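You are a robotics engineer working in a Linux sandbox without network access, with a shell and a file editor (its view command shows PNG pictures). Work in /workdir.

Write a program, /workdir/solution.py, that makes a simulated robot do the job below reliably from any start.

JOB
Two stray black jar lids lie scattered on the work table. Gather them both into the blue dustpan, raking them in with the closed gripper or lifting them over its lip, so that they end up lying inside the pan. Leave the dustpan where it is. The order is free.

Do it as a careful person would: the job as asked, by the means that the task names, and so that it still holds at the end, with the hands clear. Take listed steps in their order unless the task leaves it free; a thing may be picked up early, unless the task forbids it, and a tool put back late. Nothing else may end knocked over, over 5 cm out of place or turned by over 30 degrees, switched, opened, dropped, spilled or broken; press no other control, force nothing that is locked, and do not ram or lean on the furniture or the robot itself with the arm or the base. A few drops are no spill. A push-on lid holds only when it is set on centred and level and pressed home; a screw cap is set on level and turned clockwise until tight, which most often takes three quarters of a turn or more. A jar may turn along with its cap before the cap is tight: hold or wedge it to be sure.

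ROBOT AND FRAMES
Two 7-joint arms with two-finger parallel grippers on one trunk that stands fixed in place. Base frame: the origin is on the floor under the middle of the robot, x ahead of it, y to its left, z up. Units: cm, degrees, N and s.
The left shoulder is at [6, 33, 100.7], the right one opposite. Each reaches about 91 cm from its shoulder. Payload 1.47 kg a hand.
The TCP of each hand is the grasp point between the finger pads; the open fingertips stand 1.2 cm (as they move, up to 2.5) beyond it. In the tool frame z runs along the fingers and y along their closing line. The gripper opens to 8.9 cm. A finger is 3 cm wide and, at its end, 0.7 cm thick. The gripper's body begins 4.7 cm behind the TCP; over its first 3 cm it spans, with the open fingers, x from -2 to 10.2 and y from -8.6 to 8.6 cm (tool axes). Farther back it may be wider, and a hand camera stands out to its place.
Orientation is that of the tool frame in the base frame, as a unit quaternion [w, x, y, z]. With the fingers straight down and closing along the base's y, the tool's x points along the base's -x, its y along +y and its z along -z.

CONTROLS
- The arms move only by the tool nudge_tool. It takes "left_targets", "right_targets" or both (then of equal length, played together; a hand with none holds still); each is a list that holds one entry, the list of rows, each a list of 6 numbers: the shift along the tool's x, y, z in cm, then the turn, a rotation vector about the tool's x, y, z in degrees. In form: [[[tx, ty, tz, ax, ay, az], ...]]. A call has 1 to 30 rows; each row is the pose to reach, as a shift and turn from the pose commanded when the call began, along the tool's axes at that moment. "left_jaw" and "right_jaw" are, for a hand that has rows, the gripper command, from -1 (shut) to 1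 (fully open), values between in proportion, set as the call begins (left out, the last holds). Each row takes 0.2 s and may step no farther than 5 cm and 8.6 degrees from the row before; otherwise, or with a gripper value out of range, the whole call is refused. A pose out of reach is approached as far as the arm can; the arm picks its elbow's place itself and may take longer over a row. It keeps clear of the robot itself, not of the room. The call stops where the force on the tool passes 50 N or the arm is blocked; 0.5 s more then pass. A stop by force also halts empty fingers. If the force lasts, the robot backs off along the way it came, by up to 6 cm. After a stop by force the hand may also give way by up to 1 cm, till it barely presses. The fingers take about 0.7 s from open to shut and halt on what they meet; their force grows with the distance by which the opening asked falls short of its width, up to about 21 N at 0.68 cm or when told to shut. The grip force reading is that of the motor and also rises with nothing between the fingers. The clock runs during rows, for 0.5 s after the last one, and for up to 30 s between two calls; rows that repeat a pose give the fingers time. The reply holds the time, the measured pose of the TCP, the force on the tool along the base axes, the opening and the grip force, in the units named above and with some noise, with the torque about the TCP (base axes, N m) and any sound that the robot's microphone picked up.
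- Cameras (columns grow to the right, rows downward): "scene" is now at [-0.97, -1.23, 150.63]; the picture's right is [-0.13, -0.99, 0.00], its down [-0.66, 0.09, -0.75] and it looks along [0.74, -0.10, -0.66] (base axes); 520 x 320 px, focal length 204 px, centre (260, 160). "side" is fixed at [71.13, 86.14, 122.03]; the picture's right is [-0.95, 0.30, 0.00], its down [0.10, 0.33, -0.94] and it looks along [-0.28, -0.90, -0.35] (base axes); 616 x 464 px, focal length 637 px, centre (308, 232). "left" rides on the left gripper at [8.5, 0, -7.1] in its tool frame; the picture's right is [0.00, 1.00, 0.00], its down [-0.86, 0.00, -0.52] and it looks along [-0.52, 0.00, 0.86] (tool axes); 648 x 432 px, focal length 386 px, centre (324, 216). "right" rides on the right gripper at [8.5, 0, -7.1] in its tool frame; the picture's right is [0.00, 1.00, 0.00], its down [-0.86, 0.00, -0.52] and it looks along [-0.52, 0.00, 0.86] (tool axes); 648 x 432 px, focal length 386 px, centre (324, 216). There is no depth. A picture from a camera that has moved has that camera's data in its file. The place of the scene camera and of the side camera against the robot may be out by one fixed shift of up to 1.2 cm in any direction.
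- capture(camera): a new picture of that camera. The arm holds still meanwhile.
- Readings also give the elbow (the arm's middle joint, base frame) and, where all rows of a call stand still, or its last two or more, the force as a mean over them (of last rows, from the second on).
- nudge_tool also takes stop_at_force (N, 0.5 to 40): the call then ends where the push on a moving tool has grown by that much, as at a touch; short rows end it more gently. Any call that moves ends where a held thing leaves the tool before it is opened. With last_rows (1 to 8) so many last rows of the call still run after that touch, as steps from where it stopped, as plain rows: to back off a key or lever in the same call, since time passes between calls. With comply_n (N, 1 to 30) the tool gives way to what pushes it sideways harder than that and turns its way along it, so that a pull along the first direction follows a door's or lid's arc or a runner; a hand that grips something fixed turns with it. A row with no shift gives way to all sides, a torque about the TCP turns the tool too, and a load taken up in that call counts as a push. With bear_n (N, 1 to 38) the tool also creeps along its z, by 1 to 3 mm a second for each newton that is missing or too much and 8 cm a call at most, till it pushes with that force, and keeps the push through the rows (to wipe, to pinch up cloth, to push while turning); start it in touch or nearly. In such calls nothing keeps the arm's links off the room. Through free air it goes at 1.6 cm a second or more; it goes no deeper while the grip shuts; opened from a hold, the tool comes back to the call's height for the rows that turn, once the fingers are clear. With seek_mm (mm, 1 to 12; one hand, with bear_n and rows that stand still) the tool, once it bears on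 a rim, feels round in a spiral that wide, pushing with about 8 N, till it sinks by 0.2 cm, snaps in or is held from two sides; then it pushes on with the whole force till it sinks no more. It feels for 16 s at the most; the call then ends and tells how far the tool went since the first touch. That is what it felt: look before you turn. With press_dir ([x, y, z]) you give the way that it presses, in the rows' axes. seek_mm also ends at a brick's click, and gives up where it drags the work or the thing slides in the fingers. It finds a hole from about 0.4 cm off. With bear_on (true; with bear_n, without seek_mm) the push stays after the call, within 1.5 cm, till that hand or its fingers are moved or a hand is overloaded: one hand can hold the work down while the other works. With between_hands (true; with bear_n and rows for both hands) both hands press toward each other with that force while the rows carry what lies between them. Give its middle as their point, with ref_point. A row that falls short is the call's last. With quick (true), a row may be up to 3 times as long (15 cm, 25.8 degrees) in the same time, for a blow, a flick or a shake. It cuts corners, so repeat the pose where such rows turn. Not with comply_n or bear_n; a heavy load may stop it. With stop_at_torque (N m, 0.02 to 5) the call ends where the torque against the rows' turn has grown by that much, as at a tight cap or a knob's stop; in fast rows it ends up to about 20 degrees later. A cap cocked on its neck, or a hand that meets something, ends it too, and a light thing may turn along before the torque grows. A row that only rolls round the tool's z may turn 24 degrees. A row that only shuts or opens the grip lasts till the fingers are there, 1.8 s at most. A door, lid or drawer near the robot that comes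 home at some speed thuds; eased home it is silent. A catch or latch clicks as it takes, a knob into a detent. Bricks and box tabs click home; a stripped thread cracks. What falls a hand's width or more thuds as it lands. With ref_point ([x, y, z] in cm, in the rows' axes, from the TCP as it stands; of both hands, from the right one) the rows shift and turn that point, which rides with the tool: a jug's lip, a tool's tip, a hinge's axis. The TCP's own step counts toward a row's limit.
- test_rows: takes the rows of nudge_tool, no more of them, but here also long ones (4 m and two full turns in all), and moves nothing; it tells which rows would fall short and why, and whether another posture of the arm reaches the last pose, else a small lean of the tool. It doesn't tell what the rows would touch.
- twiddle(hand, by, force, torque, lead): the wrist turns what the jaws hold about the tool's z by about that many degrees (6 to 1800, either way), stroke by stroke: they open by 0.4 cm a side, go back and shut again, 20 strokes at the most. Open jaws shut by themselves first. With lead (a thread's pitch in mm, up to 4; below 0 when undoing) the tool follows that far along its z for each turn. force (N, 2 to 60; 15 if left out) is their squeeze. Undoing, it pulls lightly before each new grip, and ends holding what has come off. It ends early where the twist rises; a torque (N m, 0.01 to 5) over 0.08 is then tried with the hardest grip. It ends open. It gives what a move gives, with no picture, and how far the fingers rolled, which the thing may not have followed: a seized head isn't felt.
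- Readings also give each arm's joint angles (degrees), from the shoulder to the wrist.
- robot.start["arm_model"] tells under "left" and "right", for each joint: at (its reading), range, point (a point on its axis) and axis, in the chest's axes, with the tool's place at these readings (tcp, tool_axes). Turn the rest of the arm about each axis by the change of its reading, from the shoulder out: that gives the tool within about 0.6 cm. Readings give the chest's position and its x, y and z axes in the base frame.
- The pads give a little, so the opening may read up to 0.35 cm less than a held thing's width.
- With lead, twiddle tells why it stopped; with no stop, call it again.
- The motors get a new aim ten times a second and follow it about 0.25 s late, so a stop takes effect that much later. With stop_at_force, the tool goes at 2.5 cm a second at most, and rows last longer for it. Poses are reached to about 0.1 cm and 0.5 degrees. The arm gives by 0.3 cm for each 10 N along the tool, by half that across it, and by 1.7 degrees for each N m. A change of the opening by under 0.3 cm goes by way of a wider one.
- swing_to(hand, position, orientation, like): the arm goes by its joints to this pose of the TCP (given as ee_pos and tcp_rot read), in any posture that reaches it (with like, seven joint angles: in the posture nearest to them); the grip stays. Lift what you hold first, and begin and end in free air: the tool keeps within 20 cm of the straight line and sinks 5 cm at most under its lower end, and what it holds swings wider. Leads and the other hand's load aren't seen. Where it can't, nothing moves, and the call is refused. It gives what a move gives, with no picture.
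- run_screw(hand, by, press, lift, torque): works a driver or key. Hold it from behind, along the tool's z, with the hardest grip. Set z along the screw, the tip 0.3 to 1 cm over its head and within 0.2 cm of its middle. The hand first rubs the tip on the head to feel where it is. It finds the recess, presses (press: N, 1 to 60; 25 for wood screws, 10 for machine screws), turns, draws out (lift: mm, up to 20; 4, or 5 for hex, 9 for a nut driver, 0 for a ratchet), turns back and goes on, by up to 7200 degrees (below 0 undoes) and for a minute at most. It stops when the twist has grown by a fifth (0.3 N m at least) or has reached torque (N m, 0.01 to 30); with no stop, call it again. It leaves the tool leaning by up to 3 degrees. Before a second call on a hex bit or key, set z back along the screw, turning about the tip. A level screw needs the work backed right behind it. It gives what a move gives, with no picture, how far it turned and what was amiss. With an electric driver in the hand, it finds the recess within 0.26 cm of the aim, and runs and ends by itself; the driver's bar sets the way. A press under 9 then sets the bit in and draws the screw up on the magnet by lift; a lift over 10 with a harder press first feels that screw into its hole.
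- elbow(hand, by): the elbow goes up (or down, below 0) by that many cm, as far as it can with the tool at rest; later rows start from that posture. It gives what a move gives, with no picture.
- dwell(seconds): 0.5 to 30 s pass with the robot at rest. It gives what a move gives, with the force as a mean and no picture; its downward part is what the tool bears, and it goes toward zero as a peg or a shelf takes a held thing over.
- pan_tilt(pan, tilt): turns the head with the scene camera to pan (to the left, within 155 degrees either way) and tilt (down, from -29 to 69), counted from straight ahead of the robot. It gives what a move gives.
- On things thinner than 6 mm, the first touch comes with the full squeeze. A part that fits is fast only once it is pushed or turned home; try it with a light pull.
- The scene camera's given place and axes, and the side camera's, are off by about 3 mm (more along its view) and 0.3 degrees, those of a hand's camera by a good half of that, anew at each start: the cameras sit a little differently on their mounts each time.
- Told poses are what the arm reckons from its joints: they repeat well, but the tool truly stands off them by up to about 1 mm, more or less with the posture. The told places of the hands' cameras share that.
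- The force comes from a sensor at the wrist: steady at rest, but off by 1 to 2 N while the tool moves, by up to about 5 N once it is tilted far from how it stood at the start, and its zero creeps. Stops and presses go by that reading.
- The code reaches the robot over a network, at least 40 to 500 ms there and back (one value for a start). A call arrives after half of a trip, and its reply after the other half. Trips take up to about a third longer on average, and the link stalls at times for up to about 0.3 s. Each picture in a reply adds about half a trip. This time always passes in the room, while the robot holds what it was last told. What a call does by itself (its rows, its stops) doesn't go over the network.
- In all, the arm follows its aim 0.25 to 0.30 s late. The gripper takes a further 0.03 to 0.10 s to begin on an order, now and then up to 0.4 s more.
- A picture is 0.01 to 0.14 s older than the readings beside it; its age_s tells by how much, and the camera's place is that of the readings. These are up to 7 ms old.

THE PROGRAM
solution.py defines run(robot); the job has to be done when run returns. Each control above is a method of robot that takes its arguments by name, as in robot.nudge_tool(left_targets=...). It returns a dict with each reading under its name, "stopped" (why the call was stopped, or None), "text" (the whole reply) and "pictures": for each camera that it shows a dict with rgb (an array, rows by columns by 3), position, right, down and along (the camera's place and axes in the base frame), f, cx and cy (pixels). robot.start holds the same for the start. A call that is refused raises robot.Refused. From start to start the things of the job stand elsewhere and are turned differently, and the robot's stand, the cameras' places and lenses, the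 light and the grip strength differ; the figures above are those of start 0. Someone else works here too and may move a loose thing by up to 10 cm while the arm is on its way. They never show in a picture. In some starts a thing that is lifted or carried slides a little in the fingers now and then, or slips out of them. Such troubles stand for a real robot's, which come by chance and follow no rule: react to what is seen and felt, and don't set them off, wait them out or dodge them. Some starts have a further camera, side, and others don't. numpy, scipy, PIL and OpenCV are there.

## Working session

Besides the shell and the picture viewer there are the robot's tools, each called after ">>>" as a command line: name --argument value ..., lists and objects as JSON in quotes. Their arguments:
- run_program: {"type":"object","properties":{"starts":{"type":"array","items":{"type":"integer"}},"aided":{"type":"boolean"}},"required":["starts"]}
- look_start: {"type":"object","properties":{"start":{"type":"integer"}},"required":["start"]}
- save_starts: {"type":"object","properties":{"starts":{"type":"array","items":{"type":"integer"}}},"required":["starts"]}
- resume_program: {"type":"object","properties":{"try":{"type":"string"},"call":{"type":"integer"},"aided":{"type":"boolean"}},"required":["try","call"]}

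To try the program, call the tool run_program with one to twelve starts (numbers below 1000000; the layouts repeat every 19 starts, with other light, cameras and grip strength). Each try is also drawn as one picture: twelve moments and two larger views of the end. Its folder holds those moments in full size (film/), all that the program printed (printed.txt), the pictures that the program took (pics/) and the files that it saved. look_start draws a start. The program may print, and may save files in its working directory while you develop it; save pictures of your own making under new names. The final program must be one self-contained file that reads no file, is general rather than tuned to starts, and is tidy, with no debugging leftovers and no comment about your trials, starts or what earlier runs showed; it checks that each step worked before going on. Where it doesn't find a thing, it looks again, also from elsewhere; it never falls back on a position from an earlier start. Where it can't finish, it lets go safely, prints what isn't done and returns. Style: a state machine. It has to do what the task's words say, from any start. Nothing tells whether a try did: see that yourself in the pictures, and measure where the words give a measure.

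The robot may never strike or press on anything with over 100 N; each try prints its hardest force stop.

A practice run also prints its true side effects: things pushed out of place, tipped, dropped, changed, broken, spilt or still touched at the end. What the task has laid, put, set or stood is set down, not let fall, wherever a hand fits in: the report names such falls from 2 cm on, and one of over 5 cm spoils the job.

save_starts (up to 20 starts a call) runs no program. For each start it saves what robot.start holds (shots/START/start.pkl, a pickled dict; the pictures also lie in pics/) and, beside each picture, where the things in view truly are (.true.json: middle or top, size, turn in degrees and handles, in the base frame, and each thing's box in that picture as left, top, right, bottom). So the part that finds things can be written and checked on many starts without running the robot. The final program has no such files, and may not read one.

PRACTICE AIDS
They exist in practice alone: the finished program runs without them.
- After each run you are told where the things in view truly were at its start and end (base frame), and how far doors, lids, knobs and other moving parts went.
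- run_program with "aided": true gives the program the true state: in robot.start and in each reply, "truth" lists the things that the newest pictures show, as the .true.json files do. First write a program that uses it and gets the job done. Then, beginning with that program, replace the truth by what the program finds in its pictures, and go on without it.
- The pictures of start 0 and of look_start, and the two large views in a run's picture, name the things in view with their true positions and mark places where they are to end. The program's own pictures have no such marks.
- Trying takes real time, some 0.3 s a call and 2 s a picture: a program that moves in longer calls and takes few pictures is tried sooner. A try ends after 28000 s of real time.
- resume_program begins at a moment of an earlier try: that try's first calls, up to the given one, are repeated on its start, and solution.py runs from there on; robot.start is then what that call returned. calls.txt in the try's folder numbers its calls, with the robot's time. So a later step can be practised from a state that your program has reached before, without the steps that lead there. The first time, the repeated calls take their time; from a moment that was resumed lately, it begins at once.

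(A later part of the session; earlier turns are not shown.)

```bash
cd /workdir && cat src/e_job.py src/z_dev.py; cat summ.sh edit.py
```

```text
# ---------------------------------------------------------------- the job

class State(Enum):
    MAP_TABLE = auto()
    SURVEY = auto()
    PLAN = auto()
    APPROACH = auto()
    STRADDLE = auto()
    GRIP = auto()
    CARRY = auto()
    SET_DOWN = auto()
    RECOVER = auto()
    WITHDRAW = auto()
    END = auto()


class Job:
    """The state machine. Each state is a method of its name that gives the next state."""

    def __init__(self, robot):
        self.robot = robot
        self.arms = [Arm(robot, "left"), Arm(robot, "right")]
        self.table = self.map = self.pan = None
        self.stereo_pairs = []
        self.lids = []
        self.failed_holds = []
        self.phantoms = []          # places where a closer look found no lid
        self.planner = self.arm = self.pick = self.put = None
        self.felt_offset = 0.0      # the height felt at the pick less the height seen there
        self.transfers = self.setbacks = 0
        self.done = False
        self.trouble = None

    def run(self):
        state = State.MAP_TABLE
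        while state is not State.END:
            try:
                state = getattr(self, state.name.lower())()
            except (Setback, self.robot.Refused) as setback:
                print(f"{state.name}: {setback}")
                self.trouble = str(setback)
                self.setbacks += 1
                state = State.RECOVER if self.setbacks < MAX_SETBACKS else State.WITHDRAW
        if self.done:
            print("Done: both lids lie in the dustpan.")
        else:
            print(f"Not done: {LID_COUNT - len(self.lids) + len(self.strays)} of {LID_COUNT} lids "
                  f"not seen in the dustpan ({self.trouble}).")

    @property
    def strays(self):
        return [lid for lid in self.lids if not self.pan.contains(lid)]

    def give_up(self, reason):
        self.trouble = reason
        return State.WITHDRAW

    def look_from(self, station):
        for arm in sorted(self.arms, key=lambda arm: arm.position[2]):
            arm.go_to_station(station)
        return [arm.look() for arm in self.arms]

    def lid_near(self, place):
        """The lid that the working hand sees nearest to the place, or None."""
        lids = find_lids([self.arm.look()], place[2], area=(place[:2] - 16, place[:2] + 16))
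        lids = [lid for lid in lids if self.planner.is_vacant(lid, 2.5)]
        return min(lids, key=lambda lid: gap(lid, place), default=None)

    def check_pan(self):
        view = View(self.robot.capture(camera="scene")["pictures"]["scene"])
        if blue_beside_pan(view, self.pan) > 0.02:
            raise Setback("the dustpan is no longer where it was seen")

    def check_grip(self):
        if not self.arm.holds_lid:
            raise Setback(f"no lid between the fingers (opening {self.arm.opening:.1f} cm)")

    def rise(self, arm):
        """Straight up, till the fingers are above the pan and the clutter."""
        lacking = self.table + GRIP_TIP + HOVER_HEIGHT - arm.position[2]
        if lacking > 0.5:
            arm.move(arm.pose.shifted(lacking * UP), 2.5)

    def release(self, arm):
        arm.set_opening(RELEASE_OPENING)
        if arm.holds_lid:
            raise Setback("the fingers didn't open")

    def lay_down_here(self, arm):
        """Lower a held lid till it rests on whatever is under it, and let go."""
        arm.feel_down(arm.pose.shifted((self.table + GRIP_TIP - arm.position[2]) * UP))
        self.release(arm)

    def map_table(self):
        """Measure the table's height from each hand's pictures at different stations."""
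        near, far = (self.look_from(station) for station in MAPPING_STATIONS)
        middle = self.look_from(SURVEY_STATIONS[0])
        self.stereo_pairs = list(zip(near, middle)) + list(zip(far, middle))
        self.table = find_table(self.stereo_pairs[2:]) or find_table(self.stereo_pairs[:2])
        if self.table is None:
            raise Setback("no table top in sight")
        return State.SURVEY

    def survey(self):
        """Find the pan and the lids, from one station after another till all are seen."""
        views = []
        for station in SURVEY_STATIONS:
            views += self.look_from(station)
            self.lids, self.pan = [], find_pan(views, self.table)
            if self.pan:
                self.lids = [lid for lid in find_lids(views, self.table, self.pan)
                             if sum(gap(lid, place) < 2 for place in self.phantoms) < 3]
            if len(self.lids) >= LID_COUNT:
                break
        if not self.pan:
            return self.give_up("the dustpan is nowhere to be seen")
        if len(self.lids) - len(self.strays) >= LID_COUNT:
            self.done = True
            return State.WITHDRAW
        if not self.strays:
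            return self.give_up("no further lid is to be seen")
        if self.map is None:
            self.map = TableMap(self.stereo_pairs, self.table, self.pan, self.lids)
            x, y, z = self.pan.origin - self.robot.start["pictures"]["scene"]["position"]
            self.robot.pan_tilt(pan=float(np.degrees(np.arctan2(y, x))),
                                tilt=float(min(65, np.degrees(np.arctan2(-z, np.hypot(x, y))))))
        return State.PLAN

    def plan(self):
        """Choose the next transfer, for the lid nearest to the pan that has one."""
        self.transfers += 1
        if self.transfers > MAX_TRANSFERS:
            return self.give_up("too many attempts")
        for lid in sorted(self.strays, key=lambda lid: gap(lid, self.pan.origin)):
            others = [other for other in self.lids if other is not lid]
            self.planner = Planner(self.arms, self.map, self.pan, lid, others, self.failed_holds)
            transfer = self.planner.best_transfer()
            if transfer:
                self.arm, self.pick, self.put = transfer.arm, transfer.pick, transfer.put
                return State.APPROACH
        return self.give_up("no hand can take the lid to the pan without hitting something")

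    def approach(self):
        """Hover over the lid and see that it is still there."""
        for arm in self.arms:
            if arm is not self.arm:
                arm.go_to_station(PARKING_STATION)
        self.arm.move(self.pick.pose.shifted(HOVER_HEIGHT * UP), opening=PICK_OPENING)
        lid = self.lid_near(self.pick.place)
        if lid is None:
            self.phantoms.append(self.pick.place)
            self.failed_holds.append(self.pick)
            raise Setback("no lid under the hand")
        if gap(lid, self.pick.place) > 1.5:
            print(f"APPROACH: the lid lies {gap(lid, self.pick.place):.1f} cm from where it was seen")
            self.lids = [lid] + self.planner.other_lids
            return State.PLAN
        self.pick = replace(self.pick, place=lid)
        return State.STRADDLE

    def straddle(self):
        """Feel for the surface with a finger on each side of the lid, and centre on it."""
        self.failed_holds.append(self.pick)     # till the grip holds
        closing = (GRIP_TIP - tip_length(self.arm.opening)) * np.cos(np.radians(self.pick.tilt))
        offset = self.arm.feel_down(self.pick.pose.shifted(-(closing + TIP_GAP) * UP))
        if offset is None or offset > 1.8:
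            raise Setback("the fingers didn't come down on the surface beside the lid")
        lid = self.lid_near(self.pick.place + offset * UP)
        if lid is None or gap(lid, self.pick.place) > 1.1:
            raise Setback("the lid isn't between the fingers")
        self.felt_offset = offset
        self.pick = replace(self.pick, place=lid - offset * UP)
        self.arm.move(self.pick.pose.shifted(offset * UP), 0.5)
        return State.GRIP

    def grip(self):
        self.check_pan()
        self.arm.set_opening(0.0)
        self.check_grip()
        self.failed_holds.pop()
        return State.CARRY

    def carry(self):
        """Take the lid over its new place, checking grip and pan before and after entering."""
        way = [pose.shifted(self.felt_offset * UP)
               for pose in self.planner.way(self.arm, self.pick, self.put)]
        way = self.arm.pose.line_to(way[0], 1.0) + way[1:]
        entry = next((index for index, pose in enumerate(way) if self.pan.lies_under(pose.at)), None)
        legs = [way] if entry is None or entry < 8 else [way[:entry - 3], way[entry - 3:]]
        for leg in legs:
            self.arm.follow(leg)
            self.check_grip()
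            if entry is not None:
                self.check_pan()
        return State.SET_DOWN

    def set_down(self):
        offset = self.arm.feel_down(self.put.pose.shifted(self.felt_offset * UP))
        self.check_grip()
        if offset is None or offset > 1.3:
            self.failed_holds.append(self.put)
            raise Setback("the lid didn't come to rest at the height of its place")
        self.release(self.arm)
        self.rise(self.arm)
        return State.SURVEY

    def recover(self):
        """Put a held lid back where it came from, and get the hand up into free air."""
        if self.table is None:
            return State.MAP_TABLE
        if self.arm:
            self.rise(self.arm)
            if self.arm.holds_lid:
                self.arm.move(self.pick.pose.shifted(HOVER_HEIGHT * UP), 2.0)
                self.lay_down_here(self.arm)
                self.rise(self.arm)
        return State.SURVEY

    def withdraw(self):
        """Leave both hands empty and clear of the table, as far as they can be."""
        for arm in self.arms:
            try:
                if arm.holds_lid:
                    self.lay_down_here(arm)
                if self.table is not None:
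                    self.rise(arm)
            except (Setback, self.robot.Refused) as setback:
                print(f"WITHDRAW: {setback}")
        return State.END


def run(robot):
    Job(robot).run()


# ---- development logging
import pickle, time
class Spy:
    def __init__(s, robot):
        s._r = robot; s.start = robot.start; s.Refused = robot.Refused; s.last = dict(robot.start); s.log = []; s.out = open('out.txt', 'w'); s.prev = None; s.tag = ''
    def w(s, *a): print(*a, file=s.out, flush=True)
    def __getattr__(s, name):
        def call(**k):
            r = getattr(s._r, name)(**k); s.last.update(r)
            for c, p in r.get('pictures', {}).items():
                s.log.append(dict(tag=s.tag, cam=c, pic=p, truth=r.get('truth'), read={a: b for a, b in s.last.items() if a not in ('pictures', 'truth', 'arm_model', 'text')}))
                if r.get('truth'):
                    t = [(t.get('centre', t.get('top')), t.get('tilt', t['yaw'])) for t in r['truth'] if t['name'] == 'jar lid' or (t['name'] == 'dustpan' and 'top' in t)]
                    if t != s.prev: s.w('    truth', t)
                    s.prev = t
            if name in ('nudge_tool', 'swing_to'):
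                h = k.get('hand') or ('left' if 'left_targets' in k else 'right')
                s.w('   ', r['clock'], name[:5], h, len(k.get(h + '_targets', [[]])[0]), r[h + '_ee_pos'], 'w', r[h + '_width'], 'F', r[h + '_ft_force'], [round(j) for j in r[h + '_joint angles']], (r['stopped'] or '')[:75], r.get('sound', ''))
            return r
        return call
def run(robot):
    spy = Spy(robot); job = Job(spy)
    def wrap(name):
        f = getattr(job, name)
        def g():
            spy.tag = name; spy.w(name.upper()); t = time.process_time()
            try: return f()
            except Exception as e: spy.w('  !!', e); raise
            finally:
                if name == 'survey' and job.pan: spy.w('  table', round(job.table, 2), 'pan', job.pan.origin.round(1), job.pan.yaw, 'lids', [l.round(1).tolist() for l in job.lids])
                if name == 'plan' and job.pick: spy.w('  plan', job.arm.side, *[(h.place.round(1).tolist(), round(h.yaw), h.tilt, round(float(h.cost), 2)) for h in (job.pick, job.put)])
                if name in ('approach', 'straddle'): spy.w('  lid', job.pick.place.round(2), 'felt', round(job.felt_offset, 2))
                if time.process_time() - t > 1.5: spy.w('  cpu', round(time.process_time() - t, 1))
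        setattr(job, name, g)
    for st in State:
        if st is not State.END: wrap(st.name.lower())
    orig = blue_beside_pan
    def bb(*a):
        v = orig(*a); spy.w('    beside', round(v, 4)); return v
    globals()['blue_beside_pan'] = bb
    try: job.run()
    finally: pickle.dump(spy.log, open('log.pkl', 'wb'))
#!/bin/bash
for d in /workdir/runs/$1_*; do echo "== $(basename $d) beside max $(grep beside $d/out.txt | awk '{print $2}' | sort -g | tail -1) felt $(grep felt $d/out.txt | awk '{print $NF}' | uniq | tr '\n' ' ')"; grep -E 'plan|!!|cpu' $d/out.txt | sed -E 's/, 8[123]\.[0-9]\]/]/g' | cut -c1-150; done
def sub(f,old,new):
    f='/workdir/src/'+f; s=open(f).read()
    assert s.count(old)==1,(f,old,s.count(old))
    open(f,'w').write(s.replace(old,new))
def between(f,a,b,new):
    f='/workdir/src/'+f; s=open(f).read()
    i=s.index(a); j=s.index(b,i) if b else len(s)
    open(f,'w').write(s[:i]+new+s[j:])
```

>>> run_program --starts '[38,40,42,43,45,46,48,49,50,53,54,56]' --aided true

```text
start 38: the program ran to its end; ended at 100 s after 66 calls; force stops 0; side effects: none; picture: runs/007_start38/film.png
truly, at the start (base frame, cm): jar lid middle [57.0, -7.0, 82.5], turned -90.0 degrees; dustpan top [58.0, 29.5, 82.5], turned -86.0 degrees; jar lid middle [68.0, -13.0, 82.5], turned -90.0 degrees; dustpan middle [57.7, 33.3, 85.2], turned -86.0 degrees
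truly, at the end (base frame, cm): jar lid middle [53.1, 26.6, 82.9], turned -61.0 degrees; dustpan top [58.0, 29.5, 82.5], turned -86.0 degrees; jar lid middle [62.1, 28.4, 82.9], turned -43.0 degrees; dustpan middle [57.7, 33.3, 85.2], turned -86.0 degrees; pigment jar middle [80.1, -10.2, 84.3], turned -35.0 degrees; pigment jar middle [81.0, -18.7, 84.3], turned 85.0 degrees; pigment jar middle [84.4, -14.0, 84.3], turned -70.0 degrees; pigment jar middle [84.8, -22.9, 84.3], turned 170.0 degrees; pigment jar middle [85.2, -7.9, 84.3], turned -170.0 degrees
truly, parts that move: lid drawer slides from 0 (shut) to 360 (open) mm: 0 at the start, 0 to 0 on the way, 0 at the end
CARRY: stopped in row 10 (left hand): the held thing left the tool; the commanded pose is now the measured one
Done: both lids lie in the dustpan.

start 40: the program ran to its end; ended at 88 s after 53 calls; force stops 0; side effects: none; picture: runs/007_start40/film.png
truly, at the start (base frame, cm): jar lid middle [62.0, -17.0, 82.5], turned -90.0 degrees; dustpan top [62.7, 19.5, 82.5], turned 88.0 degrees; jar lid middle [73.0, -23.0, 82.5], turned -90.0 degrees; dustpan middle [62.6, 15.7, 85.2], turned 88.0 degrees
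truly, at the end (base frame, cm): jar lid middle [67.2, 20.3, 82.9], turned -60.0 degrees; dustpan top [62.7, 19.5, 82.5], turned 88.0 degrees; jar lid middle [55.3, 19.8, 82.9], turned -76.0 degrees; dustpan middle [62.6, 15.7, 85.2], turned 88.0 degrees; pigment jar middle [85.1, -20.2, 84.3], turned -35.0 degrees
truly, parts that move: lid drawer slides from 0 (shut) to 360 (open) mm: 0 at the start, 0 to 0 on the way, 0 at the end
Done: both lids lie in the dustpan.

start 42: the program ran to its end; ended at 144 s after 83 calls; force stops 0; side effects: none; picture: runs/007_start42/film.png
truly, at the start (base frame, cm): jar lid middle [67.0, -12.0, 82.5], turned -90.0 degrees; dustpan top [70.3, 21.3, 82.5], turned 91.0 degrees; jar lid middle [78.0, -18.0, 82.5], turned -90.0 degrees
truly, at the end (base frame, cm): jar lid middle [74.9, 22.2, 82.9], turned -61.0 degrees; dustpan top [70.3, 21.3, 82.5], turned 91.0 degrees; jar lid middle [65.7, 22.3, 82.9], turned -26.0 degrees; dustpan middle [70.4, 17.5, 85.2], turned 91.0 degrees
truly, parts that move: lid drawer slides from 0 (shut) to 360 (open) mm: 0 at the start, 0 to 0 on the way, 0 at the end
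CARRY: stopped in row 12 (right hand): the held thing left the tool; the commanded pose is now the measured one
Done: both lids lie in the dustpan.

start 43: the program ran to its end; ended at 84 s after 53 calls; force stops 0; side effects: none; picture: runs/007_start43/film.png
truly, at the start (base frame, cm): jar lid middle [62.0, -12.0, 82.5], turned -90.0 degrees; dustpan top [67.0, 20.0, 82.5], turned -90.0 degrees; jar lid middle [73.0, -18.0, 82.5], turned -90.0 degrees; dustpan middle [67.0, 23.8, 85.2], turned -90.0 degrees
truly, at the end (base frame, cm): jar lid middle [71.8, 19.0, 82.9], turned -63.0 degrees; dustpan top [67.0, 20.0, 82.5], turned -90.0 degrees; jar lid middle [62.3, 17.9, 82.9], turned -61.0 degrees; dustpan middle [67.0, 23.8, 85.2], turned -90.0 degrees; pigment jar middle [85.1, -15.2, 84.3], turned -35.0 degrees
truly, parts that move: lid drawer slides from 0 (shut) to 360 (open) mm: 0 at the start, 0 to 0 on the way, 0 at the end
Done: both lids lie in the dustpan.

start 45: the program ran to its end; ended at 90 s after 53 calls; force stops 0; side effects: none; picture: runs/007_start45/film.png
truly, at the start (base frame, cm): jar lid middle [62.0, -12.0, 82.5], turned -90.0 degrees; dustpan top [65.8, 21.3, 82.5], turned -84.0 degrees; jar lid middle [73.0, -18.0, 82.5], turned -90.0 degrees; dustpan middle [65.4, 25.0, 85.2], turned -84.0 degrees
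truly, at the end (base frame, cm): jar lid middle [70.2, 21.7, 82.9], turned -13.0 degrees; dustpan top [65.8, 21.3, 82.5], turned -84.0 degrees; jar lid middle [61.5, 19.0, 82.9], turned -60.0 degrees; dustpan middle [65.4, 25.0, 85.2], turned -84.0 degrees; pigment jar middle [85.1, -15.2, 84.3], turned -35.0 degrees
truly, parts that move: lid drawer slides from 0 (shut) to 360 (open) mm: 0 at the start, 0 to 0 on the way, 0 at the end
Done: both lids lie in the dustpan.

start 46: the program ran to its end; ended at 88 s after 53 calls; force stops 0; side effects: none; picture: runs/007_start46/film.png
truly, at the start (base frame, cm): jar lid middle [62.0, -12.0, 82.5], turned -90.0 degrees; dustpan top [67.0, 20.0, 82.5], turned -90.0 degrees; jar lid middle [73.0, -18.0, 82.5], turned -90.0 degrees; dustpan middle [67.0, 23.8, 85.2], turned -90.0 degrees
truly, at the end (base frame, cm): jar lid middle [71.5, 18.7, 82.9], turned -63.0 degrees; dustpan top [67.0, 20.0, 82.5], turned -90.0 degrees; jar lid middle [62.6, 18.0, 82.9], turned -69.0 degrees; dustpan middle [67.0, 23.8, 85.2], turned -90.0 degrees; pigment jar middle [85.1, -15.2, 84.3], turned -35.0 degrees
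truly, parts that move: lid drawer slides from 0 (shut) to 360 (open) mm: 0 at the start, 0 to 0 on the way, 0 at the end
Done: both lids lie in the dustpan.

start 48: the program ran to its end; ended at 80 s after 53 calls; force stops 0; side effects: none; picture: runs/007_start48/film.png
truly, at the start (base frame, cm): jar lid middle [57.0, -12.0, 82.5], turned -90.0 degrees; dustpan top [62.0, 20.0, 82.5], turned -90.0 degrees; jar lid middle [68.0, -18.0, 82.5], turned -90.0 degrees; dustpan middle [62.0, 23.8, 85.2], turned -90.0 degrees
truly, at the end (base frame, cm): jar lid middle [66.6, 18.9, 82.9], turned -62.0 degrees; dustpan top [62.0, 20.0, 82.5], turned -90.0 degrees; jar lid middle [57.3, 17.9, 82.9], turned -64.0 degrees; dustpan middle [62.0, 23.8, 85.2], turned -90.0 degrees; pigment jar middle [80.1, -15.2, 84.3], turned -35.0 degrees; pigment jar middle [81.0, -23.7, 84.3], turned 85.0 degrees; pigment jar middle [84.4, -19.0, 84.3], turned -70.0 degrees; pigment jar middle [85.2, -12.9, 84.3], turned -170.0 degrees
truly, parts that move: lid drawer slides from 0 (shut) to 360 (open) mm: 0 at the start, 0 to 0 on the way, 0 at the end
Done: both lids lie in the dustpan.

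start 49: the program ran to its end; ended at 81 s after 53 calls; force stops 0; side effects: none; picture: runs/007_start49/film.png
truly, at the start (base frame, cm): jar lid middle [67.0, -12.0, 82.5], turned -90.0 degrees; dustpan top [68.4, 17.8, 82.5], turned -101.0 degrees; jar lid middle [78.0, -18.0, 82.5], turned -90.0 degrees; dustpan middle [69.1, 21.5, 85.2], turned -101.0 degrees
truly, at the end (base frame, cm): jar lid middle [72.8, 16.8, 82.9], turned -55.0 degrees; dustpan top [68.4, 17.8, 82.5], turned -101.0 degrees; jar lid middle [63.5, 16.4, 82.9], turned -80.0 degrees; dustpan middle [69.1, 21.5, 85.2], turned -101.0 degrees
truly, parts that move: lid drawer slides from 0 (shut) to 360 (open) mm: 0 at the start, 0 to 0 on the way, 0 at the end
Done: both lids lie in the dustpan.

start 50: the program ran to its end; ended at 103 s after 67 calls; force stops 0; side effects: none; picture: runs/007_start50/film.png
truly, at the start (base frame, cm): jar lid middle [62.0, -12.0, 82.5], turned -90.0 degrees; dustpan top [67.0, 20.0, 82.5], turned -90.0 degrees; jar lid middle [73.0, -18.0, 82.5], turned -90.0 degrees
truly, at the end (base frame, cm): jar lid middle [71.6, 19.0, 82.9], turned -63.0 degrees; dustpan top [67.1, 20.2, 82.5], turned -90.0 degrees; jar lid middle [62.1, 18.8, 82.9], turned -66.0 degrees; dustpan middle [67.1, 24.0, 85.2], turned -90.0 degrees; pigment jar middle [85.1, -15.2, 84.3], turned -35.0 degrees
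truly, parts that move: lid drawer slides from 0 (shut) to 360 (open) mm: 0 at the start, 0 to 0 on the way, 0 at the end
CARRY: stopped in row 9 (right hand): the held thing left the tool; the commanded pose is now the measured one
Done: both lids lie in the dustpan.

start 53: the program ran to its end; ended at 110 s after 69 calls; force stops 0; side effects: none; picture: runs/007_start53/film.png
truly, at the start (base frame, cm): jar lid middle [62.0, -7.0, 82.5], turned -90.0 degrees; dustpan top [67.0, 25.0, 82.5], turned -90.0 degrees; jar lid middle [73.0, -13.0, 82.5], turned -90.0 degrees
truly, at the end (base frame, cm): jar lid middle [62.1, 23.7, 82.9], turned -64.0 degrees; dustpan top [67.1, 25.0, 82.5], turned -90.0 degrees; jar lid middle [71.1, 24.0, 82.9], turned -57.0 degrees; dustpan middle [67.1, 28.8, 85.2], turned -90.0 degrees; pigment jar middle [85.1, -10.2, 84.3], turned -35.0 degrees; pigment jar middle [86.0, -18.7, 84.3], turned 85.0 degrees
truly, parts that move: lid drawer slides from 0 (shut) to 360 (open) mm: 0 at the start, 0 to 0 on the way, 0 at the end
Done: both lids lie in the dustpan.

start 54: the program ran to its end; ended at 97 s after 67 calls; force stops 0; side effects: none; picture: runs/007_start54/film.png
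truly, at the start (base frame, cm): jar lid middle [62.0, -7.0, 82.5], turned -90.0 degrees; dustpan top [67.0, 25.0, 82.5], turned -90.0 degrees; jar lid middle [73.0, -13.0, 82.5], turned -90.0 degrees; dustpan middle [67.0, 28.8, 85.2], turned -90.0 degrees
truly, at the end (base frame, cm): jar lid middle [62.4, 21.8, 82.9], turned -64.0 degrees; dustpan top [67.0, 25.0, 82.5], turned -90.0 degrees; jar lid middle [71.3, 24.0, 82.9], turned -55.0 degrees; dustpan middle [67.0, 28.8, 85.2], turned -90.0 degrees; pigment jar middle [85.1, -10.2, 84.3], turned -35.0 degrees; pigment jar middle [86.0, -18.7, 84.3], turned 85.0 degrees
truly, parts that move: lid drawer slides from 0 (shut) to 360 (open) mm: 0 at the start, 0 to 0 on the way, 0 at the end
CARRY: no lid between the fingers (opening 3.4 cm)
RECOVER: stopped in row 1 (left hand): the held thing left the tool; the commanded pose is now the measured one
Done: both lids lie in the dustpan.

start 56: the program ran to its end; ended at 112 s after 74 calls; force stops 0; side effects: none; picture: runs/007_start56/film.png
truly, at the start (base frame, cm): jar lid middle [62.0, -12.0, 82.5], turned -90.0 degrees; dustpan top [67.0, 20.0, 82.5], turned -90.0 degrees; jar lid middle [73.0, -18.0, 82.5], turned -90.0 degrees; dustpan middle [67.0, 23.8, 85.2], turned -90.0 degrees
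truly, at the end (base frame, cm): jar lid middle [71.4, 18.9, 82.9], turned -63.0 degrees; dustpan top [67.0, 20.0, 82.5], turned -90.0 degrees; jar lid middle [62.8, 18.9, 82.9], turned -151.0 degrees; dustpan middle [67.0, 23.8, 85.2], turned -90.0 degrees; pigment jar middle [85.1, -15.2, 84.3], turned -35.0 degrees
truly, parts that move: lid drawer slides from 0 (shut) to 360 (open) mm: 0 at the start, 0 to 0 on the way, 0 at the end
CARRY: stopped in row 9 (right hand): the held thing left the tool; the commanded pose is now the measured one
APPROACH: no lid under the hand
Done: both lids lie in the dustpan.
```

```bash
cd /workdir && ./summ.sh 007; cut -c1-190 runs/007_start56/out.txt | sed -n 1,200p
```

```text
== 007_start38 beside max 0.0 felt 0.0 -0.29 -0.3 -0.32 
  cpu 1.8
  plan left ([56.9, -7.1], -28, 0, 0.0) ([53.3, 27.9], 4, 0, 0.31)
  !! stopped in row 10 (left hand): the held thing left the tool; the commanded pose is now the measured one
  plan right ([67.8, -13.1], 8, 0, 0.0) ([62.0, -9.0], 13, 0, 2.61)
  plan left ([61.9, -9.1], -27, 0, 0.0) ([62.3, 28.4], 5, 0, 0.32)
== 007_start40 beside max 0.0 felt 0.0 -0.15 -0.2 
  plan left ([61.9, -16.9], -32, 15, 0.0) ([67.1, 20.3], -2, 15, 0.44)
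  plan right ([73.1, -22.9], -1, 5, 0.0) ([55.0, 19.7], 13, 5, 3.03)
== 007_start42 beside max 0.0 felt 0.0 -0.19 -0.18 -0.16 -0.19 
  cpu 1.6
  plan left ([66.7, -11.8], -26, 15, 0.0) ([74.7, 22.2], 1, 15, 0.46)
  plan right ([77.8, -17.8], 2, 10, 0.03) ([65.0, -3.0], 17, 10, 3.62)
  !! stopped in row 12 (right hand): the held thing left the tool; the commanded pose is now the measured one
  plan right ([68.3, -7.4], -48, 0, 0.61) ([65.0, -3.0], 17, 0, 3.06)
  plan left ([64.6, -2.9], 3, 0, 0.2) ([65.6, 22.3], 0, 0, 0.31)
== 007_start43 beside max 0.0 felt 0.0 0.12 0.11 
  cpu 1.6
  plan left ([62.1, -11.9], -29, 5, 0.0) ([71.3, 19.0], -2, 5, 0.34)
  plan right ([73.1, -17.8], 3, 15, 0.0) ([62.2, 17.9], 32, 15, 1.22)
== 007_start45 beside max 0.0 felt 0.0 -0.13 -0.02 
  cpu 1.6
  plan left ([61.7, -12.0], -29, 5, 0.0) ([70.1, 21.7], 48, 5, 0.4)
  plan right ([72.7, -17.9], 3, 15, 0.0) ([61.3, 18.8], 33, 15, 1.3)
== 007_start46 beside max 0.0 felt 0.0 0.16 0.12 
  plan left ([62.0, -12.0], -29, 5, 0.0) ([71.5, 18.8], -2, 5, 0.34)
  plan right ([73.0, -18.0], 3, 15, 0.0) ([62.4, 17.9], 32, 15, 1.2)
== 007_start48 beside max 0.0 felt 0.0 0.15 0.13 
  cpu 1.8
  plan left ([57.1, -11.9], -31, 0, 0.0) ([66.4, 18.9], -3, 0, 0.33)
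  plan right ([68.1, -17.9], 4, 5, 0.0) ([57.4, 17.9], 35, 5, 0.63)
== 007_start49 beside max 0.0 felt 0.0 -0.04 -0.03 
  cpu 1.6
  plan left ([67.0, -12.2], -27, 15, 0.0) ([72.7, 16.8], 8, 15, 0.11)
  plan right ([78.0, -18.2], 2, 15, 0.0) ([63.6, 16.4], 19, 15, 1.19)
== 007_start50 beside max 0.0 felt 0.0 0.14 0.18 0.34 
  cpu 1.8
  plan left ([61.8, -12.1], -29, 5, 0.0) ([71.2, 18.9], -2, 5, 0.34)
  plan right ([72.8, -18.1], 3, 15, 0.0) ([62.3, 17.9], 32, 15, 1.16)
  !! stopped in row 9 (right hand): the held thing left the tool; the commanded pose is now the measured one
  plan left ([65.4, 7.7], -13, 0, 0.79) ([62.1, 18.9], -4, 0, 0.33)
== 007_start53 beside max 0.0 felt 0.0 -0.05 -0.07 -0.05 
  plan left ([62.1, -7.1], -26, 0, 0.0) ([62.5, 23.8], 1, 0, 0.31)
  plan right ([73.2, -13.1], 6, 0, 0.0) ([65.0, -4.5], 16, 0, 2.8)
  plan left ([65.0, -4.7], -23, 0, 0.0) ([71.6, 23.9], 2, 0, 0.33)
== 007_start54 beside max 0.0 felt 0.0 -0.0 -0.01 
  plan left ([61.8, -6.9], -26, 0, 0.0) ([62.2, 23.9], 1, 0, 0.31)
  !! no lid between the fingers (opening 3.4 cm)
  !! stopped in row 1 (left hand): the held thing left the tool; the commanded pose is now the measured one
  plan right ([72.9, -12.9], 7, 0, 0.0) ([65.0, -4.5], 16, 0, 2.79)
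  plan left ([64.8, -4.4], -22, 0, 0.0) ([71.2, 24.0], 2, 0, 0.33)
== 007_start56 beside max 0.0 felt 0.0 0.16 0.19 0.79 
  plan left ([61.9, -12.1], -29, 5, 0.0) ([71.5, 18.8], -2, 5, 0.33)
  plan right ([72.9, -18.1], 3, 15, 0.0) ([62.5, 17.9], 32, 15, 1.24)
  !! stopped in row 9 (right hand): the held thing left the tool; the commanded pose is now the measured one
  plan left ([66.2, 6.8], 94, 0, 1.14) ([62.6, 18.9], -4, 0, 0.33)
  !! no lid under the hand
  plan left ([66.2, 6.8], 70, 0, 1.65) ([62.6, 18.9], -4, 0, 0.33)
MAP_TABLE
    2.0 swing left 0 [43.99, 20.95, 114.69] w 8.88 F [0.0, 0.0, -0.1] [50, -15, -26, 101, -7, 92, -156]  
    3.3 swing right 0 [43.96, -21.09, 114.71] w 8.88 F [-0.2, 0.0, -0.2] [50, -16, -27, 101, -7, 93, -156]  
    truth [([62.0, -12.0, 82.5], 0), ([67.0, 20.0, 82.5], -90.0), ([73.0, -18.0, 82.5], 0)]
    5.4 swing left 0 [61.94, 21.87, 114.68] w 8.88 F [0.0, 0.0, 0.0] [0, 26, 18, 52, -8, 102, -165]  
    7.2 swing right 0 [61.99, -22.0, 114.73] w 8.88 F [0.1, 0.3, 0.4] [1, 26, 18, 52, -8, 102, -165]  
    9.8 swing left 0 [54.05, 16.01, 114.64] w 8.88 F [-0.2, -0.1, 0.0] [12, 9, 9, 76, -2, 95, -160]  
    11.1 swing right 0 [53.94, -15.96, 114.67] w 8.88 F [0.1, -0.2, -0.6] [11, 9, 10, 76, -2, 95, -159]  
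SURVEY
  table 81.83 pan [67.  19.9 81.8] 269.52 lids [[61.9, -12.1, 81.8], [72.9, -18.1, 81.8]]
PLAN
  plan left ([61.9, -12.1, 81.8], -29, 5, 0.0) ([71.5, 18.8, 82.2], -2, 5, 0.33)
APPROACH
    16.9 swing right 0 [55.0, -38.08, 114.74] w 8.88 F [-0.1, 0.2, -0.1] [-19, 6, 14, 80, -1, 94, -169]  
    19.8 nudge left 11 [62.01, -12.05, 93.29] w 7.79 F [0.1, 0.0, 0.4] [32, 54, 16, 44, -15, 77, -165]  
  lid [ 62.12 -12.17  81.83] felt 0.0
STRADDLE
    25.7 nudge left 20 [62.14, -12.17, 83.73] w 7.79 F [-0.1, 0.3, 0.9] [31, 59, 16, 51, -16, 67, -164] stopped in row 14 (left hand): the force on the tool changed by as much as  
    27.1 nudge left 2 [62.07, -12.05, 84.36] w 7.79 F [0.1, 0.0, 0.0] [31, 58, 16, 52, -16, 67, -164]  
  lid [ 62.12 -12.09  81.83] felt 0.16
GRIP
    beside 0.0
    28.7 nudge left 2 [62.08, -12.06, 84.38] w 5.56 F [0.2, -0.1, 0.0] [31, 58, 16, 52, -16, 67, -164]  
CARRY
    31.4 nudge left 9 [65.88, 0.61, 86.28] w 5.56 F [0.0, -0.3, 0.3] [18, 45, 16, 72, -14, 60, -162]  
    truth [([65.8, 0.7, 84.4], 0), ([67.0, 20.0, 82.5], -90.0), ([73.0, -18.0, 82.5], 0)]
    beside 0.0
    34.2 nudge left 10 [71.49, 18.85, 86.25] w 5.56 F [0.3, -0.1, 0.1] [4, 42, 12, 76, -11, 58, -164]  
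    truth [([71.4, 18.9, 84.4], 0), ([67.0, 20.0, 82.5], -90.0), ([73.0, -18.0, 82.5], 0)]
    beside 0.0
SET_DOWN
    36.9 nudge left 15 [71.49, 18.83, 84.77] w 5.56 F [0.2, -0.2, 0.6] [5, 43, 10, 77, -9, 56, -165] stopped in row 10 (left hand): the force on the tool changed by as much as  
    38.1 nudge left 2 [71.49, 18.83, 84.77] w 6.95 F [-0.2, -0.2, 0.0] [5, 43, 10, 77, -9, 56, -165]  
    39.6 nudge left 4 [71.38, 18.81, 92.85] w 6.95 F [-0.2, 0.3, -0.6] [5, 39, 11, 70, -9, 67, -165]  
SURVEY
    41.6 nudge left 7 [53.91, 16.01, 114.54] w 8.84 F [-0.5, 0.3, -0.5] [6, 9, 16, 77, -3, 94, -159]  
    43.2 swing right 0 [53.98, -15.95, 114.72] w 8.88 F [-0.2, -0.1, 0.1] [11, 9, 10, 76, -2, 94, -159]  
    truth [([71.4, 18.9, 82.9], 0), ([67.0, 20.0, 82.5], -90.0), ([73.0, -18.0, 82.5], 0)]
  table 81.83 pan [67.  19.8 81.8] 269.52 lids [[71.5, 18.7, 82.2], [72.9, -18.1, 81.8]]
PLAN
  plan right ([72.9, -18.1, 81.8], 3, 15, 0.0) ([62.5, 17.9, 82.2], 32, 15, 1.24)
APPROACH
    47.2 swing left 0 [55.04, 38.11, 114.71] w 8.84 F [0.1, -0.1, 0.1] [-10, 6, 4, 80, 0, 94, -170]  
    49.7 nudge right 9 [72.85, -18.11, 93.37] w 7.79 F [0.6, 0.6, -0.8] [8, 34, 7, 81, -9, 52, -164]  
  lid [ 73.01 -17.98  81.83] felt 0.16
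STRADDLE
    55.5 nudge right 20 [73.02, -17.93, 83.97] w 7.79 F [-0.3, 0.1, 0.6] [8, 40, 7, 86, -11, 40, -162] stopped in row 14 (right hand): the force on the tool changed by as much as 
    56.8 nudge right 2 [72.44, -18.0, 84.63] w 7.79 F [0.1, 0.0, -0.2] [8, 38, 7, 88, -11, 40, -162]  
  lid [ 72.61 -17.97  81.83] felt 0.19
GRIP
    beside 0.0
    58.4 nudge right 2 [72.46, -18.0, 84.63] w 5.56 F [0.0, 0.0, 0.0] [8, 38, 7, 88, -11, 40, -162]  
CARRY
    61.5 nudge right 12 [67.22, 0.86, 86.39] w 5.48 F [0.0, -0.3, -0.2] [20, 41, 13, 80, -16, 45, -159]  
    truth [([71.4, 18.9, 82.9], 0), ([67.0, 20.0, 82.5], -90.0), ([67.7, 1.1, 84.3], 1)]
    beside 0.0
    64.0 nudge right 9 [63.24, 15.17, 86.51] w 0.0 F [-0.9, -0.5, -2.0] [33, 54, 15, 59, -18, 54, -161] stopped in row 9 (right hand): the held thing left the tool; the commanded  
  !! stopped in row 9 (right hand): the held thing left the tool; the commanded pose is now the measured one
RECOVER
    65.4 nudge right 3 [63.16, 15.17, 92.94] w 0.0 F [-0.1, 0.6, 0.2] [33, 52, 15, 52, -17, 63, -162]  
SURVEY
    68.0 nudge right 9 [53.77, -15.95, 114.68] w 8.88 F [-0.3, -0.2, 0.4] [10, 9, 11, 77, -2, 94, -159]  
    70.1 swing left 0 [53.99, 16.11, 114.66] w 8.84 F [-0.1, 0.1, 0.0] [11, 9, 10, 76, -2, 94, -160]  
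    truth [([71.4, 18.9, 82.9], 0), ([67.0, 20.0, 82.5], -90.0), ([66.0, 6.9, 82.8], 6)]
  table 81.83 pan [67.1 19.8 81.8] 269.52 lids [[66.2, 6.8, 81.9], [71.5, 18.7, 82.2]]
PLAN
  plan left ([66.2, 6.8, 81.9], 94, 0, 1.14) ([62.6, 18.9, 82.2], -4, 0, 0.33)
APPROACH
    72.7 swing right 0 [54.97, -38.04, 114.69] w 8.88 F [0.2, 0.0, 0.3] [-17, 5, 12, 81, -1, 94, -169]  
    77.4 nudge left 16 [66.18, 6.81, 93.13] w 7.77 F [0.2, 0.0, 0.2] [23, 40, 0, 65, 0, 74, -62]  
  !! no lid under the hand
  lid [66.22  6.78 81.88] felt 0.19
RECOVER
SURVEY
    81.4 nudge left 16 [53.99, 16.0, 114.68] w 8.84 F [0.1, -0.1, -0.1] [8, 9, 13, 76, -2, 95, -159]  
    83.7 swing right 0 [54.02, -16.07, 114.73] w 8.88 F [-0.2, 0.2, 0.0] [10, 9, 11, 76, -2, 95, -159]  
  table 81.83 pan [67.1 19.9 81.8] 270.0 lids [[66.2, 6.8, 81.9], [71.5, 18.7, 82.2]]
PLAN
  plan left ([66.2, 6.8, 81.9], 70, 0, 1.65) ([62.6, 18.9, 82.2], -4, 0, 0.33)
APPROACH
    87.0 swing right 0 [54.93, -37.94, 114.76] w 8.88 F [-0.3, -0.1, 0.3] [-17, 6, 12, 81, -1, 94, -169]  
    90.2 nudge left 12 [66.23, 6.76, 93.06] w 7.77 F [0.2, 0.0, 0.0] [22, 40, 2, 66, -1, 74, -85]  
  lid [66.15  7.27 81.87] felt 0.19
STRADDLE
    95.4 nudge left 20 [66.16, 7.28, 84.27] w 7.77 F [0.2, -0.3, 1.0] [21, 44, 3, 75, -2, 62, -85] stopped in row 10 (left hand): the force on the tool changed by as much as  
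    96.6 nudge left 2 [65.96, 6.62, 84.95] w 7.77 F [0.0, 0.0, 0.0] [22, 43, 3, 74, -2, 62, -85]  
  lid [65.96  6.61 81.87] felt 0.79
GRIP
    beside 0.0
    98.2 nudge left 2 [65.97, 6.64, 84.92] w 5.56 F [0.1, 0.1, 0.2] [22, 43, 3, 74, -2, 62, -85]  
CARRY
    102.0 nudge left 15 [62.53, 18.88, 86.73] w 5.56 F [0.0, 0.1, 0.4] [0, 28, 16, 97, -9, 56, -164]  
    truth [([71.4, 18.9, 82.9], 0), ([67.0, 20.0, 82.5], -90.0), ([62.8, 18.9, 84.6], 6)]
    beside 0.0
SET_DOWN
    104.5 nudge left 15 [62.54, 18.86, 85.27] w 5.56 F [0.3, 0.2, 0.7] [0, 29, 16, 98, -10, 54, -163] stopped in row 9 (left hand): the force on the tool changed by as much as w 
    105.7 nudge left 2 [62.54, 18.86, 85.27] w 6.95 F [0.2, 0.1, 0.3] [0, 29, 16, 98, -10, 54, -163]  
    107.2 nudge left 4 [62.51, 18.92, 93.03] w 6.95 F [-0.1, 0.1, 0.2] [0, 24, 18, 92, -8, 64, -165]  
SURVEY
    109.8 nudge left 6 [54.07, 15.99, 114.64] w 8.84 F [0.1, 0.1, 0.4] [2, 10, 21, 76, -4, 95, -158]  
    111.4 swing right 0 [53.95, -15.86, 114.73] w 8.88 F [-0.3, 0.3, -0.1] [11, 10, 10, 76, -2, 95, -159]  
    truth [([71.4, 18.9, 82.9], 0), ([67.0, 20.0, 82.5], -90.0), ([62.8, 18.9, 82.9], 0)]
  table 81.83 pan [67.  19.8 81.8] 269.52 lids [[63.0, 18.8, 82.2], [71.5, 18.7, 82.2]]
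WITHDRAW
```

```bash
cd /workdir && cut -c1-190 runs/007_start50/out.txt | sed -n 12,200p
```

```text
PLAN
  plan left ([61.8, -12.1, 81.9], -29, 5, 0.0) ([71.2, 18.9, 82.3], -2, 5, 0.34)
APPROACH
    17.0 swing right 0 [54.93, -38.07, 114.67] w 8.88 F [0.3, 0.0, -0.2] [-17, 5, 12, 81, -1, 94, -169]  
    20.7 nudge left 11 [61.88, -12.03, 93.34] w 7.8 F [0.1, -0.1, 0.0] [32, 53, 17, 46, -15, 76, -164]  
  lid [ 61.8  -11.97  81.88] felt 0.0
STRADDLE
    26.9 nudge left 20 [61.86, -11.92, 83.75] w 7.8 F [-0.2, 0.3, 1.2] [31, 57, 17, 54, -17, 65, -163] stopped in row 15 (left hand): the force on the tool changed by as much as  
    29.1 nudge left 2 [61.73, -11.89, 84.31] w 7.8 F [0.2, 0.1, 0.0] [30, 56, 17, 55, -16, 65, -163]  
  lid [ 61.75 -11.87  81.88] felt 0.14
GRIP
    beside 0.0
    31.3 nudge left 2 [61.71, -11.89, 84.34] w 5.57 F [0.2, -0.2, 0.4] [30, 56, 17, 55, -16, 66, -163]  
CARRY
    34.0 nudge left 9 [65.54, 0.71, 86.1] w 5.57 F [0.0, -0.2, 0.0] [18, 44, 16, 73, -14, 60, -162]  
    truth [([65.9, 0.7, 84.3], 0), ([67.0, 20.0, 82.5], -90.0), ([73.0, -18.0, 82.5], 0)]
    beside 0.0
    37.0 nudge left 10 [71.12, 18.87, 86.1] w 5.57 F [0.2, -0.1, 0.1] [4, 41, 13, 77, -11, 57, -164]  
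    truth [([71.4, 18.8, 84.3], 0), ([67.0, 20.0, 82.5], -90.0), ([73.0, -18.0, 82.5], 0)]
    beside 0.0
SET_DOWN
    39.8 nudge left 15 [71.19, 18.84, 84.71] w 5.57 F [-0.1, 0.1, 0.5] [5, 42, 11, 78, -10, 56, -164] stopped in row 9 (left hand): the force on the tool changed by as much as w 
    41.5 nudge left 2 [71.2, 18.84, 84.72] w 6.96 F [0.1, 0.0, 0.2] [5, 42, 11, 78, -10, 56, -164]  
    43.0 nudge left 4 [71.11, 18.86, 93.0] w 6.96 F [-0.1, 0.0, -0.2] [4, 38, 12, 72, -9, 66, -165]  
SURVEY
    45.2 nudge left 7 [53.88, 16.03, 114.77] w 8.83 F [-0.1, 0.3, 0.8] [5, 9, 17, 77, -3, 95, -159]  
    46.7 swing right 0 [53.95, -15.99, 114.68] w 8.88 F [-0.1, 0.0, -0.2] [10, 9, 11, 76, -2, 95, -159]  
    truth [([71.5, 18.8, 82.9], 0), ([67.0, 20.0, 82.5], -90.0), ([73.0, -18.0, 82.5], 0)]
  table 81.88 pan [66.8 19.9 81.9] 270.48 lids [[71.3, 18.7, 82.3], [72.8, -18.1, 81.9]]
PLAN
  plan right ([72.8, -18.1, 81.9], 3, 15, 0.0) ([62.3, 17.9, 82.3], 32, 15, 1.16)
APPROACH
    50.8 swing left 0 [55.02, 37.92, 114.66] w 8.83 F [-0.2, 0.0, 0.1] [-10, 5, 5, 81, -1, 94, -170]  
    53.3 nudge right 9 [72.82, -18.01, 93.66] w 7.8 F [0.1, 0.3, 0.6] [7, 34, 8, 80, -10, 52, -164]  
  lid [ 73.   -18.15  81.88] felt 0.14
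STRADDLE
    59.3 nudge right 20 [72.89, -18.23, 84.0] w 7.8 F [-0.1, 0.0, 0.7] [7, 40, 8, 86, -12, 40, -162] stopped in row 13 (right hand): the force on the tool changed by as much as 
    60.7 nudge right 2 [72.6, -18.14, 84.62] w 7.8 F [0.1, 0.0, 0.0] [7, 39, 8, 87, -12, 40, -162]  
  lid [ 72.63 -18.18  81.88] felt 0.18
GRIP
    beside 0.0
    62.5 nudge right 2 [72.61, -18.16, 84.59] w 5.57 F [0.3, 0.0, -0.1] [7, 39, 8, 87, -12, 40, -162]  
CARRY
    65.8 nudge right 12 [67.19, 0.79, 86.36] w 5.57 F [0.0, -0.2, 0.2] [19, 41, 14, 81, -17, 45, -158]  
    truth [([71.5, 18.8, 82.9], 0), ([67.0, 20.0, 82.5], -90.0), ([67.5, 1.0, 84.4], 0)]
    beside 0.0
    68.7 nudge right 9 [62.58, 16.47, 86.43] w 0.0 F [-0.8, 0.9, -0.2] [32, 56, 18, 56, -21, 56, -161] stopped in row 9 (right hand): the held thing left the tool; the commanded  
  !! stopped in row 9 (right hand): the held thing left the tool; the commanded pose is now the measured one
RECOVER
    70.1 nudge right 3 [62.66, 16.3, 93.09] w 0.0 F [0.0, 0.2, 0.7] [33, 54, 19, 49, -20, 65, -162]  
SURVEY
    72.6 nudge right 9 [53.94, -16.15, 114.66] w 8.88 F [0.4, 0.6, -0.2] [6, 9, 15, 76, -2, 95, -159]  
    74.1 swing left 0 [54.01, 15.79, 114.68] w 8.83 F [0.1, 0.0, 0.4] [11, 10, 10, 76, -2, 95, -159]  
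    truth [([71.5, 18.8, 82.9], 0), ([67.0, 20.0, 82.5], -90.0), ([65.4, 7.8, 82.9], 7)]
  table 81.88 pan [66.6 19.9 81.9] 270.0 lids [[65.4, 7.7, 82.1], [71.2, 18.8, 82.3]]
PLAN
  plan left ([65.4, 7.7, 82.1], -13, 0, 0.79) ([62.1, 18.9, 82.3], -4, 0, 0.33)
APPROACH
    78.0 swing right 0 [55.03, -37.91, 114.73] w 8.88 F [-0.1, 0.3, -0.1] [-19, 6, 14, 80, -2, 94, -169]  
    81.1 nudge left 8 [65.39, 7.95, 93.43] w 7.75 F [0.1, 0.4, 0.0] [14, 38, 13, 70, -8, 73, -166]  
  lid [65.38  7.74 82.09] felt 0.18
STRADDLE
    87.0 nudge left 20 [65.34, 7.76, 84.06] w 7.75 F [-0.1, 0.1, 0.7] [16, 42, 10, 78, -8, 60, -166] stopped in row 13 (left hand): the force on the tool changed by as much as  
    89.2 nudge left 2 [65.33, 7.68, 84.66] w 7.75 F [0.0, 0.1, -0.1] [16, 42, 10, 78, -8, 61, -166]  
  lid [65.32  7.64 82.09] felt 0.34
GRIP
    beside 0.0
    91.0 nudge left 2 [65.41, 7.52, 84.94] w 5.57 F [1.3, -0.5, 3.2] [16, 41, 10, 78, -8, 61, -165]  
CARRY
    93.5 nudge left 8 [62.08, 18.82, 86.18] w 5.57 F [-0.2, -0.1, -0.2] [6, 27, 9, 99, -5, 55, -167]  
    truth [([71.5, 19.0, 82.9], 0), ([67.1, 20.2, 82.5], -90.0), ([62.1, 18.9, 84.1], 7)]
    beside 0.0
SET_DOWN
    95.6 nudge left 15 [62.08, 18.85, 85.35] w 5.57 F [0.0, 0.5, 0.1] [6, 28, 9, 100, -5, 53, -166] stopped in row 6 (left hand): the force on the tool changed by as much as w 
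    96.9 nudge left 2 [62.07, 18.85, 85.35] w 6.96 F [0.0, 0.0, -0.3] [6, 28, 9, 100, -5, 53, -166]  
    98.5 nudge left 4 [62.06, 18.89, 93.02] w 6.96 F [0.1, 0.2, -0.6] [5, 23, 10, 94, -4, 64, -167]  
SURVEY
    100.5 nudge left 6 [53.93, 15.94, 114.75] w 8.83 F [-0.1, 0.0, 0.1] [8, 9, 13, 76, -2, 95, -159]  
    102.9 swing right 0 [54.01, -16.14, 114.67] w 8.88 F [0.2, 0.2, -0.1] [12, 9, 9, 76, -2, 94, -160]  
    truth [([71.6, 19.0, 82.9], 0), ([67.1, 20.2, 82.5], -90.0), ([62.1, 18.8, 82.9], 0)]
  table 81.88 pan [66.7 20.1 81.9] 270.0 lids [[61.9, 18.8, 82.3], [71.4, 18.9, 82.3]]
WITHDRAW
```

```bash
cd /workdir && cat data.py tools.py; ls runs/007_start56/pics | tail -30; cut -c1-190 runs/007_start53/out.txt | grep -E 'truth|^[A-Z]|plan'
```

```text
from tools import *
from scipy.spatial.transform import Rotation
class FakeArm:
    def __init__(s,read,h):
        q=read[h+'_tcp_rot']; s.p=np.array(read[h+'_ee_pos']); s.R=Rotation.from_quat(q[1:]+q[:1]); s.opening=read[h+'_width']
    def to_base(s,x): return s.p+s.R.apply(x)
def mk(S,l):
    return S.View(l['pic'],FakeArm(l['read'],l['cam']) if l['cam'] in('left','right') else None)
def logs(pat):
    for f in sorted(glob.glob(pat+'/log.pkl')):
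        yield f.split('/')[1],pickle.load(open(f,'rb'))
import pickle, json, glob, numpy as np
def load(s):
    d=pickle.load(open(f'/workdir/shots/{s}/start.pkl','rb'))
    th={}
    for f in glob.glob(f'/workdir/shots/{s}/pics/*.true.json'):
        for t in json.load(open(f))['things']:
            th[(t['name'],str(t.get('centre',t.get('top'))))]=t
    return d,list(th.values())
import cv2
def sheet(ims,name,cols=4,size=None,labels=None):
    out=[]
    for i,im in enumerate(ims):
        if im.ndim==2: im=np.dstack([im]*3)
        im=np.ascontiguousarray(im.astype(np.uint8))
        if size: im=cv2.resize(im,size,interpolation=cv2.INTER_AREA)
        im=im.copy()
        if labels: cv2.putText(im,str(labels[i]),(4,16),0,0.55,(255,255,0),1,cv2.LINE_AA)
        out.append(im)
    while len(out)%cols: out.append(np.zeros_like(out[0]))
    cv2.imwrite(f'/workdir/pics/{name}.png',np.vstack([np.hstack(out[i:i+cols]) for i in range(0,len(out),cols)])[...,::-1])
043_right.json
043_right.png
046_right.json
046_right.png
048_scene.json
048_scene.png
051_scene.json
051_scene.png
057_left.json
057_left.png
058_right.json
058_right.png
062_left.json
062_left.png
066_left.json
066_left.png
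067_right.json
067_right.png
071_left.json
071_left.png
074_left.json
074_left.png
076_scene.json
076_scene.png
080_scene.json
080_scene.png
087_left.json
087_left.png
088_right.json
088_right.png
MAP_TABLE
    truth [([62.0, -7.0, 82.5], 0), ([67.0, 25.0, 82.5], -90.0), ([73.0, -13.0, 82.5], 0)]
SURVEY
PLAN
  plan left ([62.1, -7.1, 82.1], -26, 0, 0.0) ([62.5, 23.8, 82.5], 1, 0, 0.31)
APPROACH
STRADDLE
GRIP
CARRY
    truth [([62.0, 4.5, 84.4], 0), ([67.0, 25.0, 82.5], -90.0), ([73.0, -13.0, 82.5], 0)]
    truth [([62.0, 23.8, 84.4], 0), ([67.0, 25.0, 82.5], -90.0), ([73.0, -13.0, 82.5], 0)]
SET_DOWN
SURVEY
    truth [([62.1, 23.8, 82.9], 0), ([67.0, 25.0, 82.5], -90.0), ([73.0, -13.0, 82.5], 0)]
PLAN
  plan right ([73.2, -13.1, 82.1], 6, 0, 0.0) ([65.0, -4.5, 82.1], 16, 0, 2.8)
APPROACH
STRADDLE
GRIP
CARRY
SET_DOWN
SURVEY
    truth [([62.1, 23.8, 82.9], 0), ([67.0, 25.0, 82.5], -90.0), ([64.9, -4.6, 82.5], 0)]
PLAN
  plan left ([65.0, -4.7, 82.1], -23, 0, 0.0) ([71.6, 23.9, 82.5], 2, 0, 0.33)
APPROACH
STRADDLE
GRIP
CARRY
    truth [([62.1, 23.8, 82.9], 0), ([67.0, 25.0, 82.5], -90.0), ([67.0, 5.0, 84.5], 0)]
    truth [([62.1, 23.8, 82.9], 0), ([67.0, 25.0, 82.5], -90.0), ([71.1, 24.0, 84.4], 0)]
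SET_DOWN
SURVEY
    truth [([62.1, 23.7, 82.9], 0), ([67.1, 25.0, 82.5], -90.0), ([71.1, 24.0, 82.9], 0)]
WITHDRAW
```

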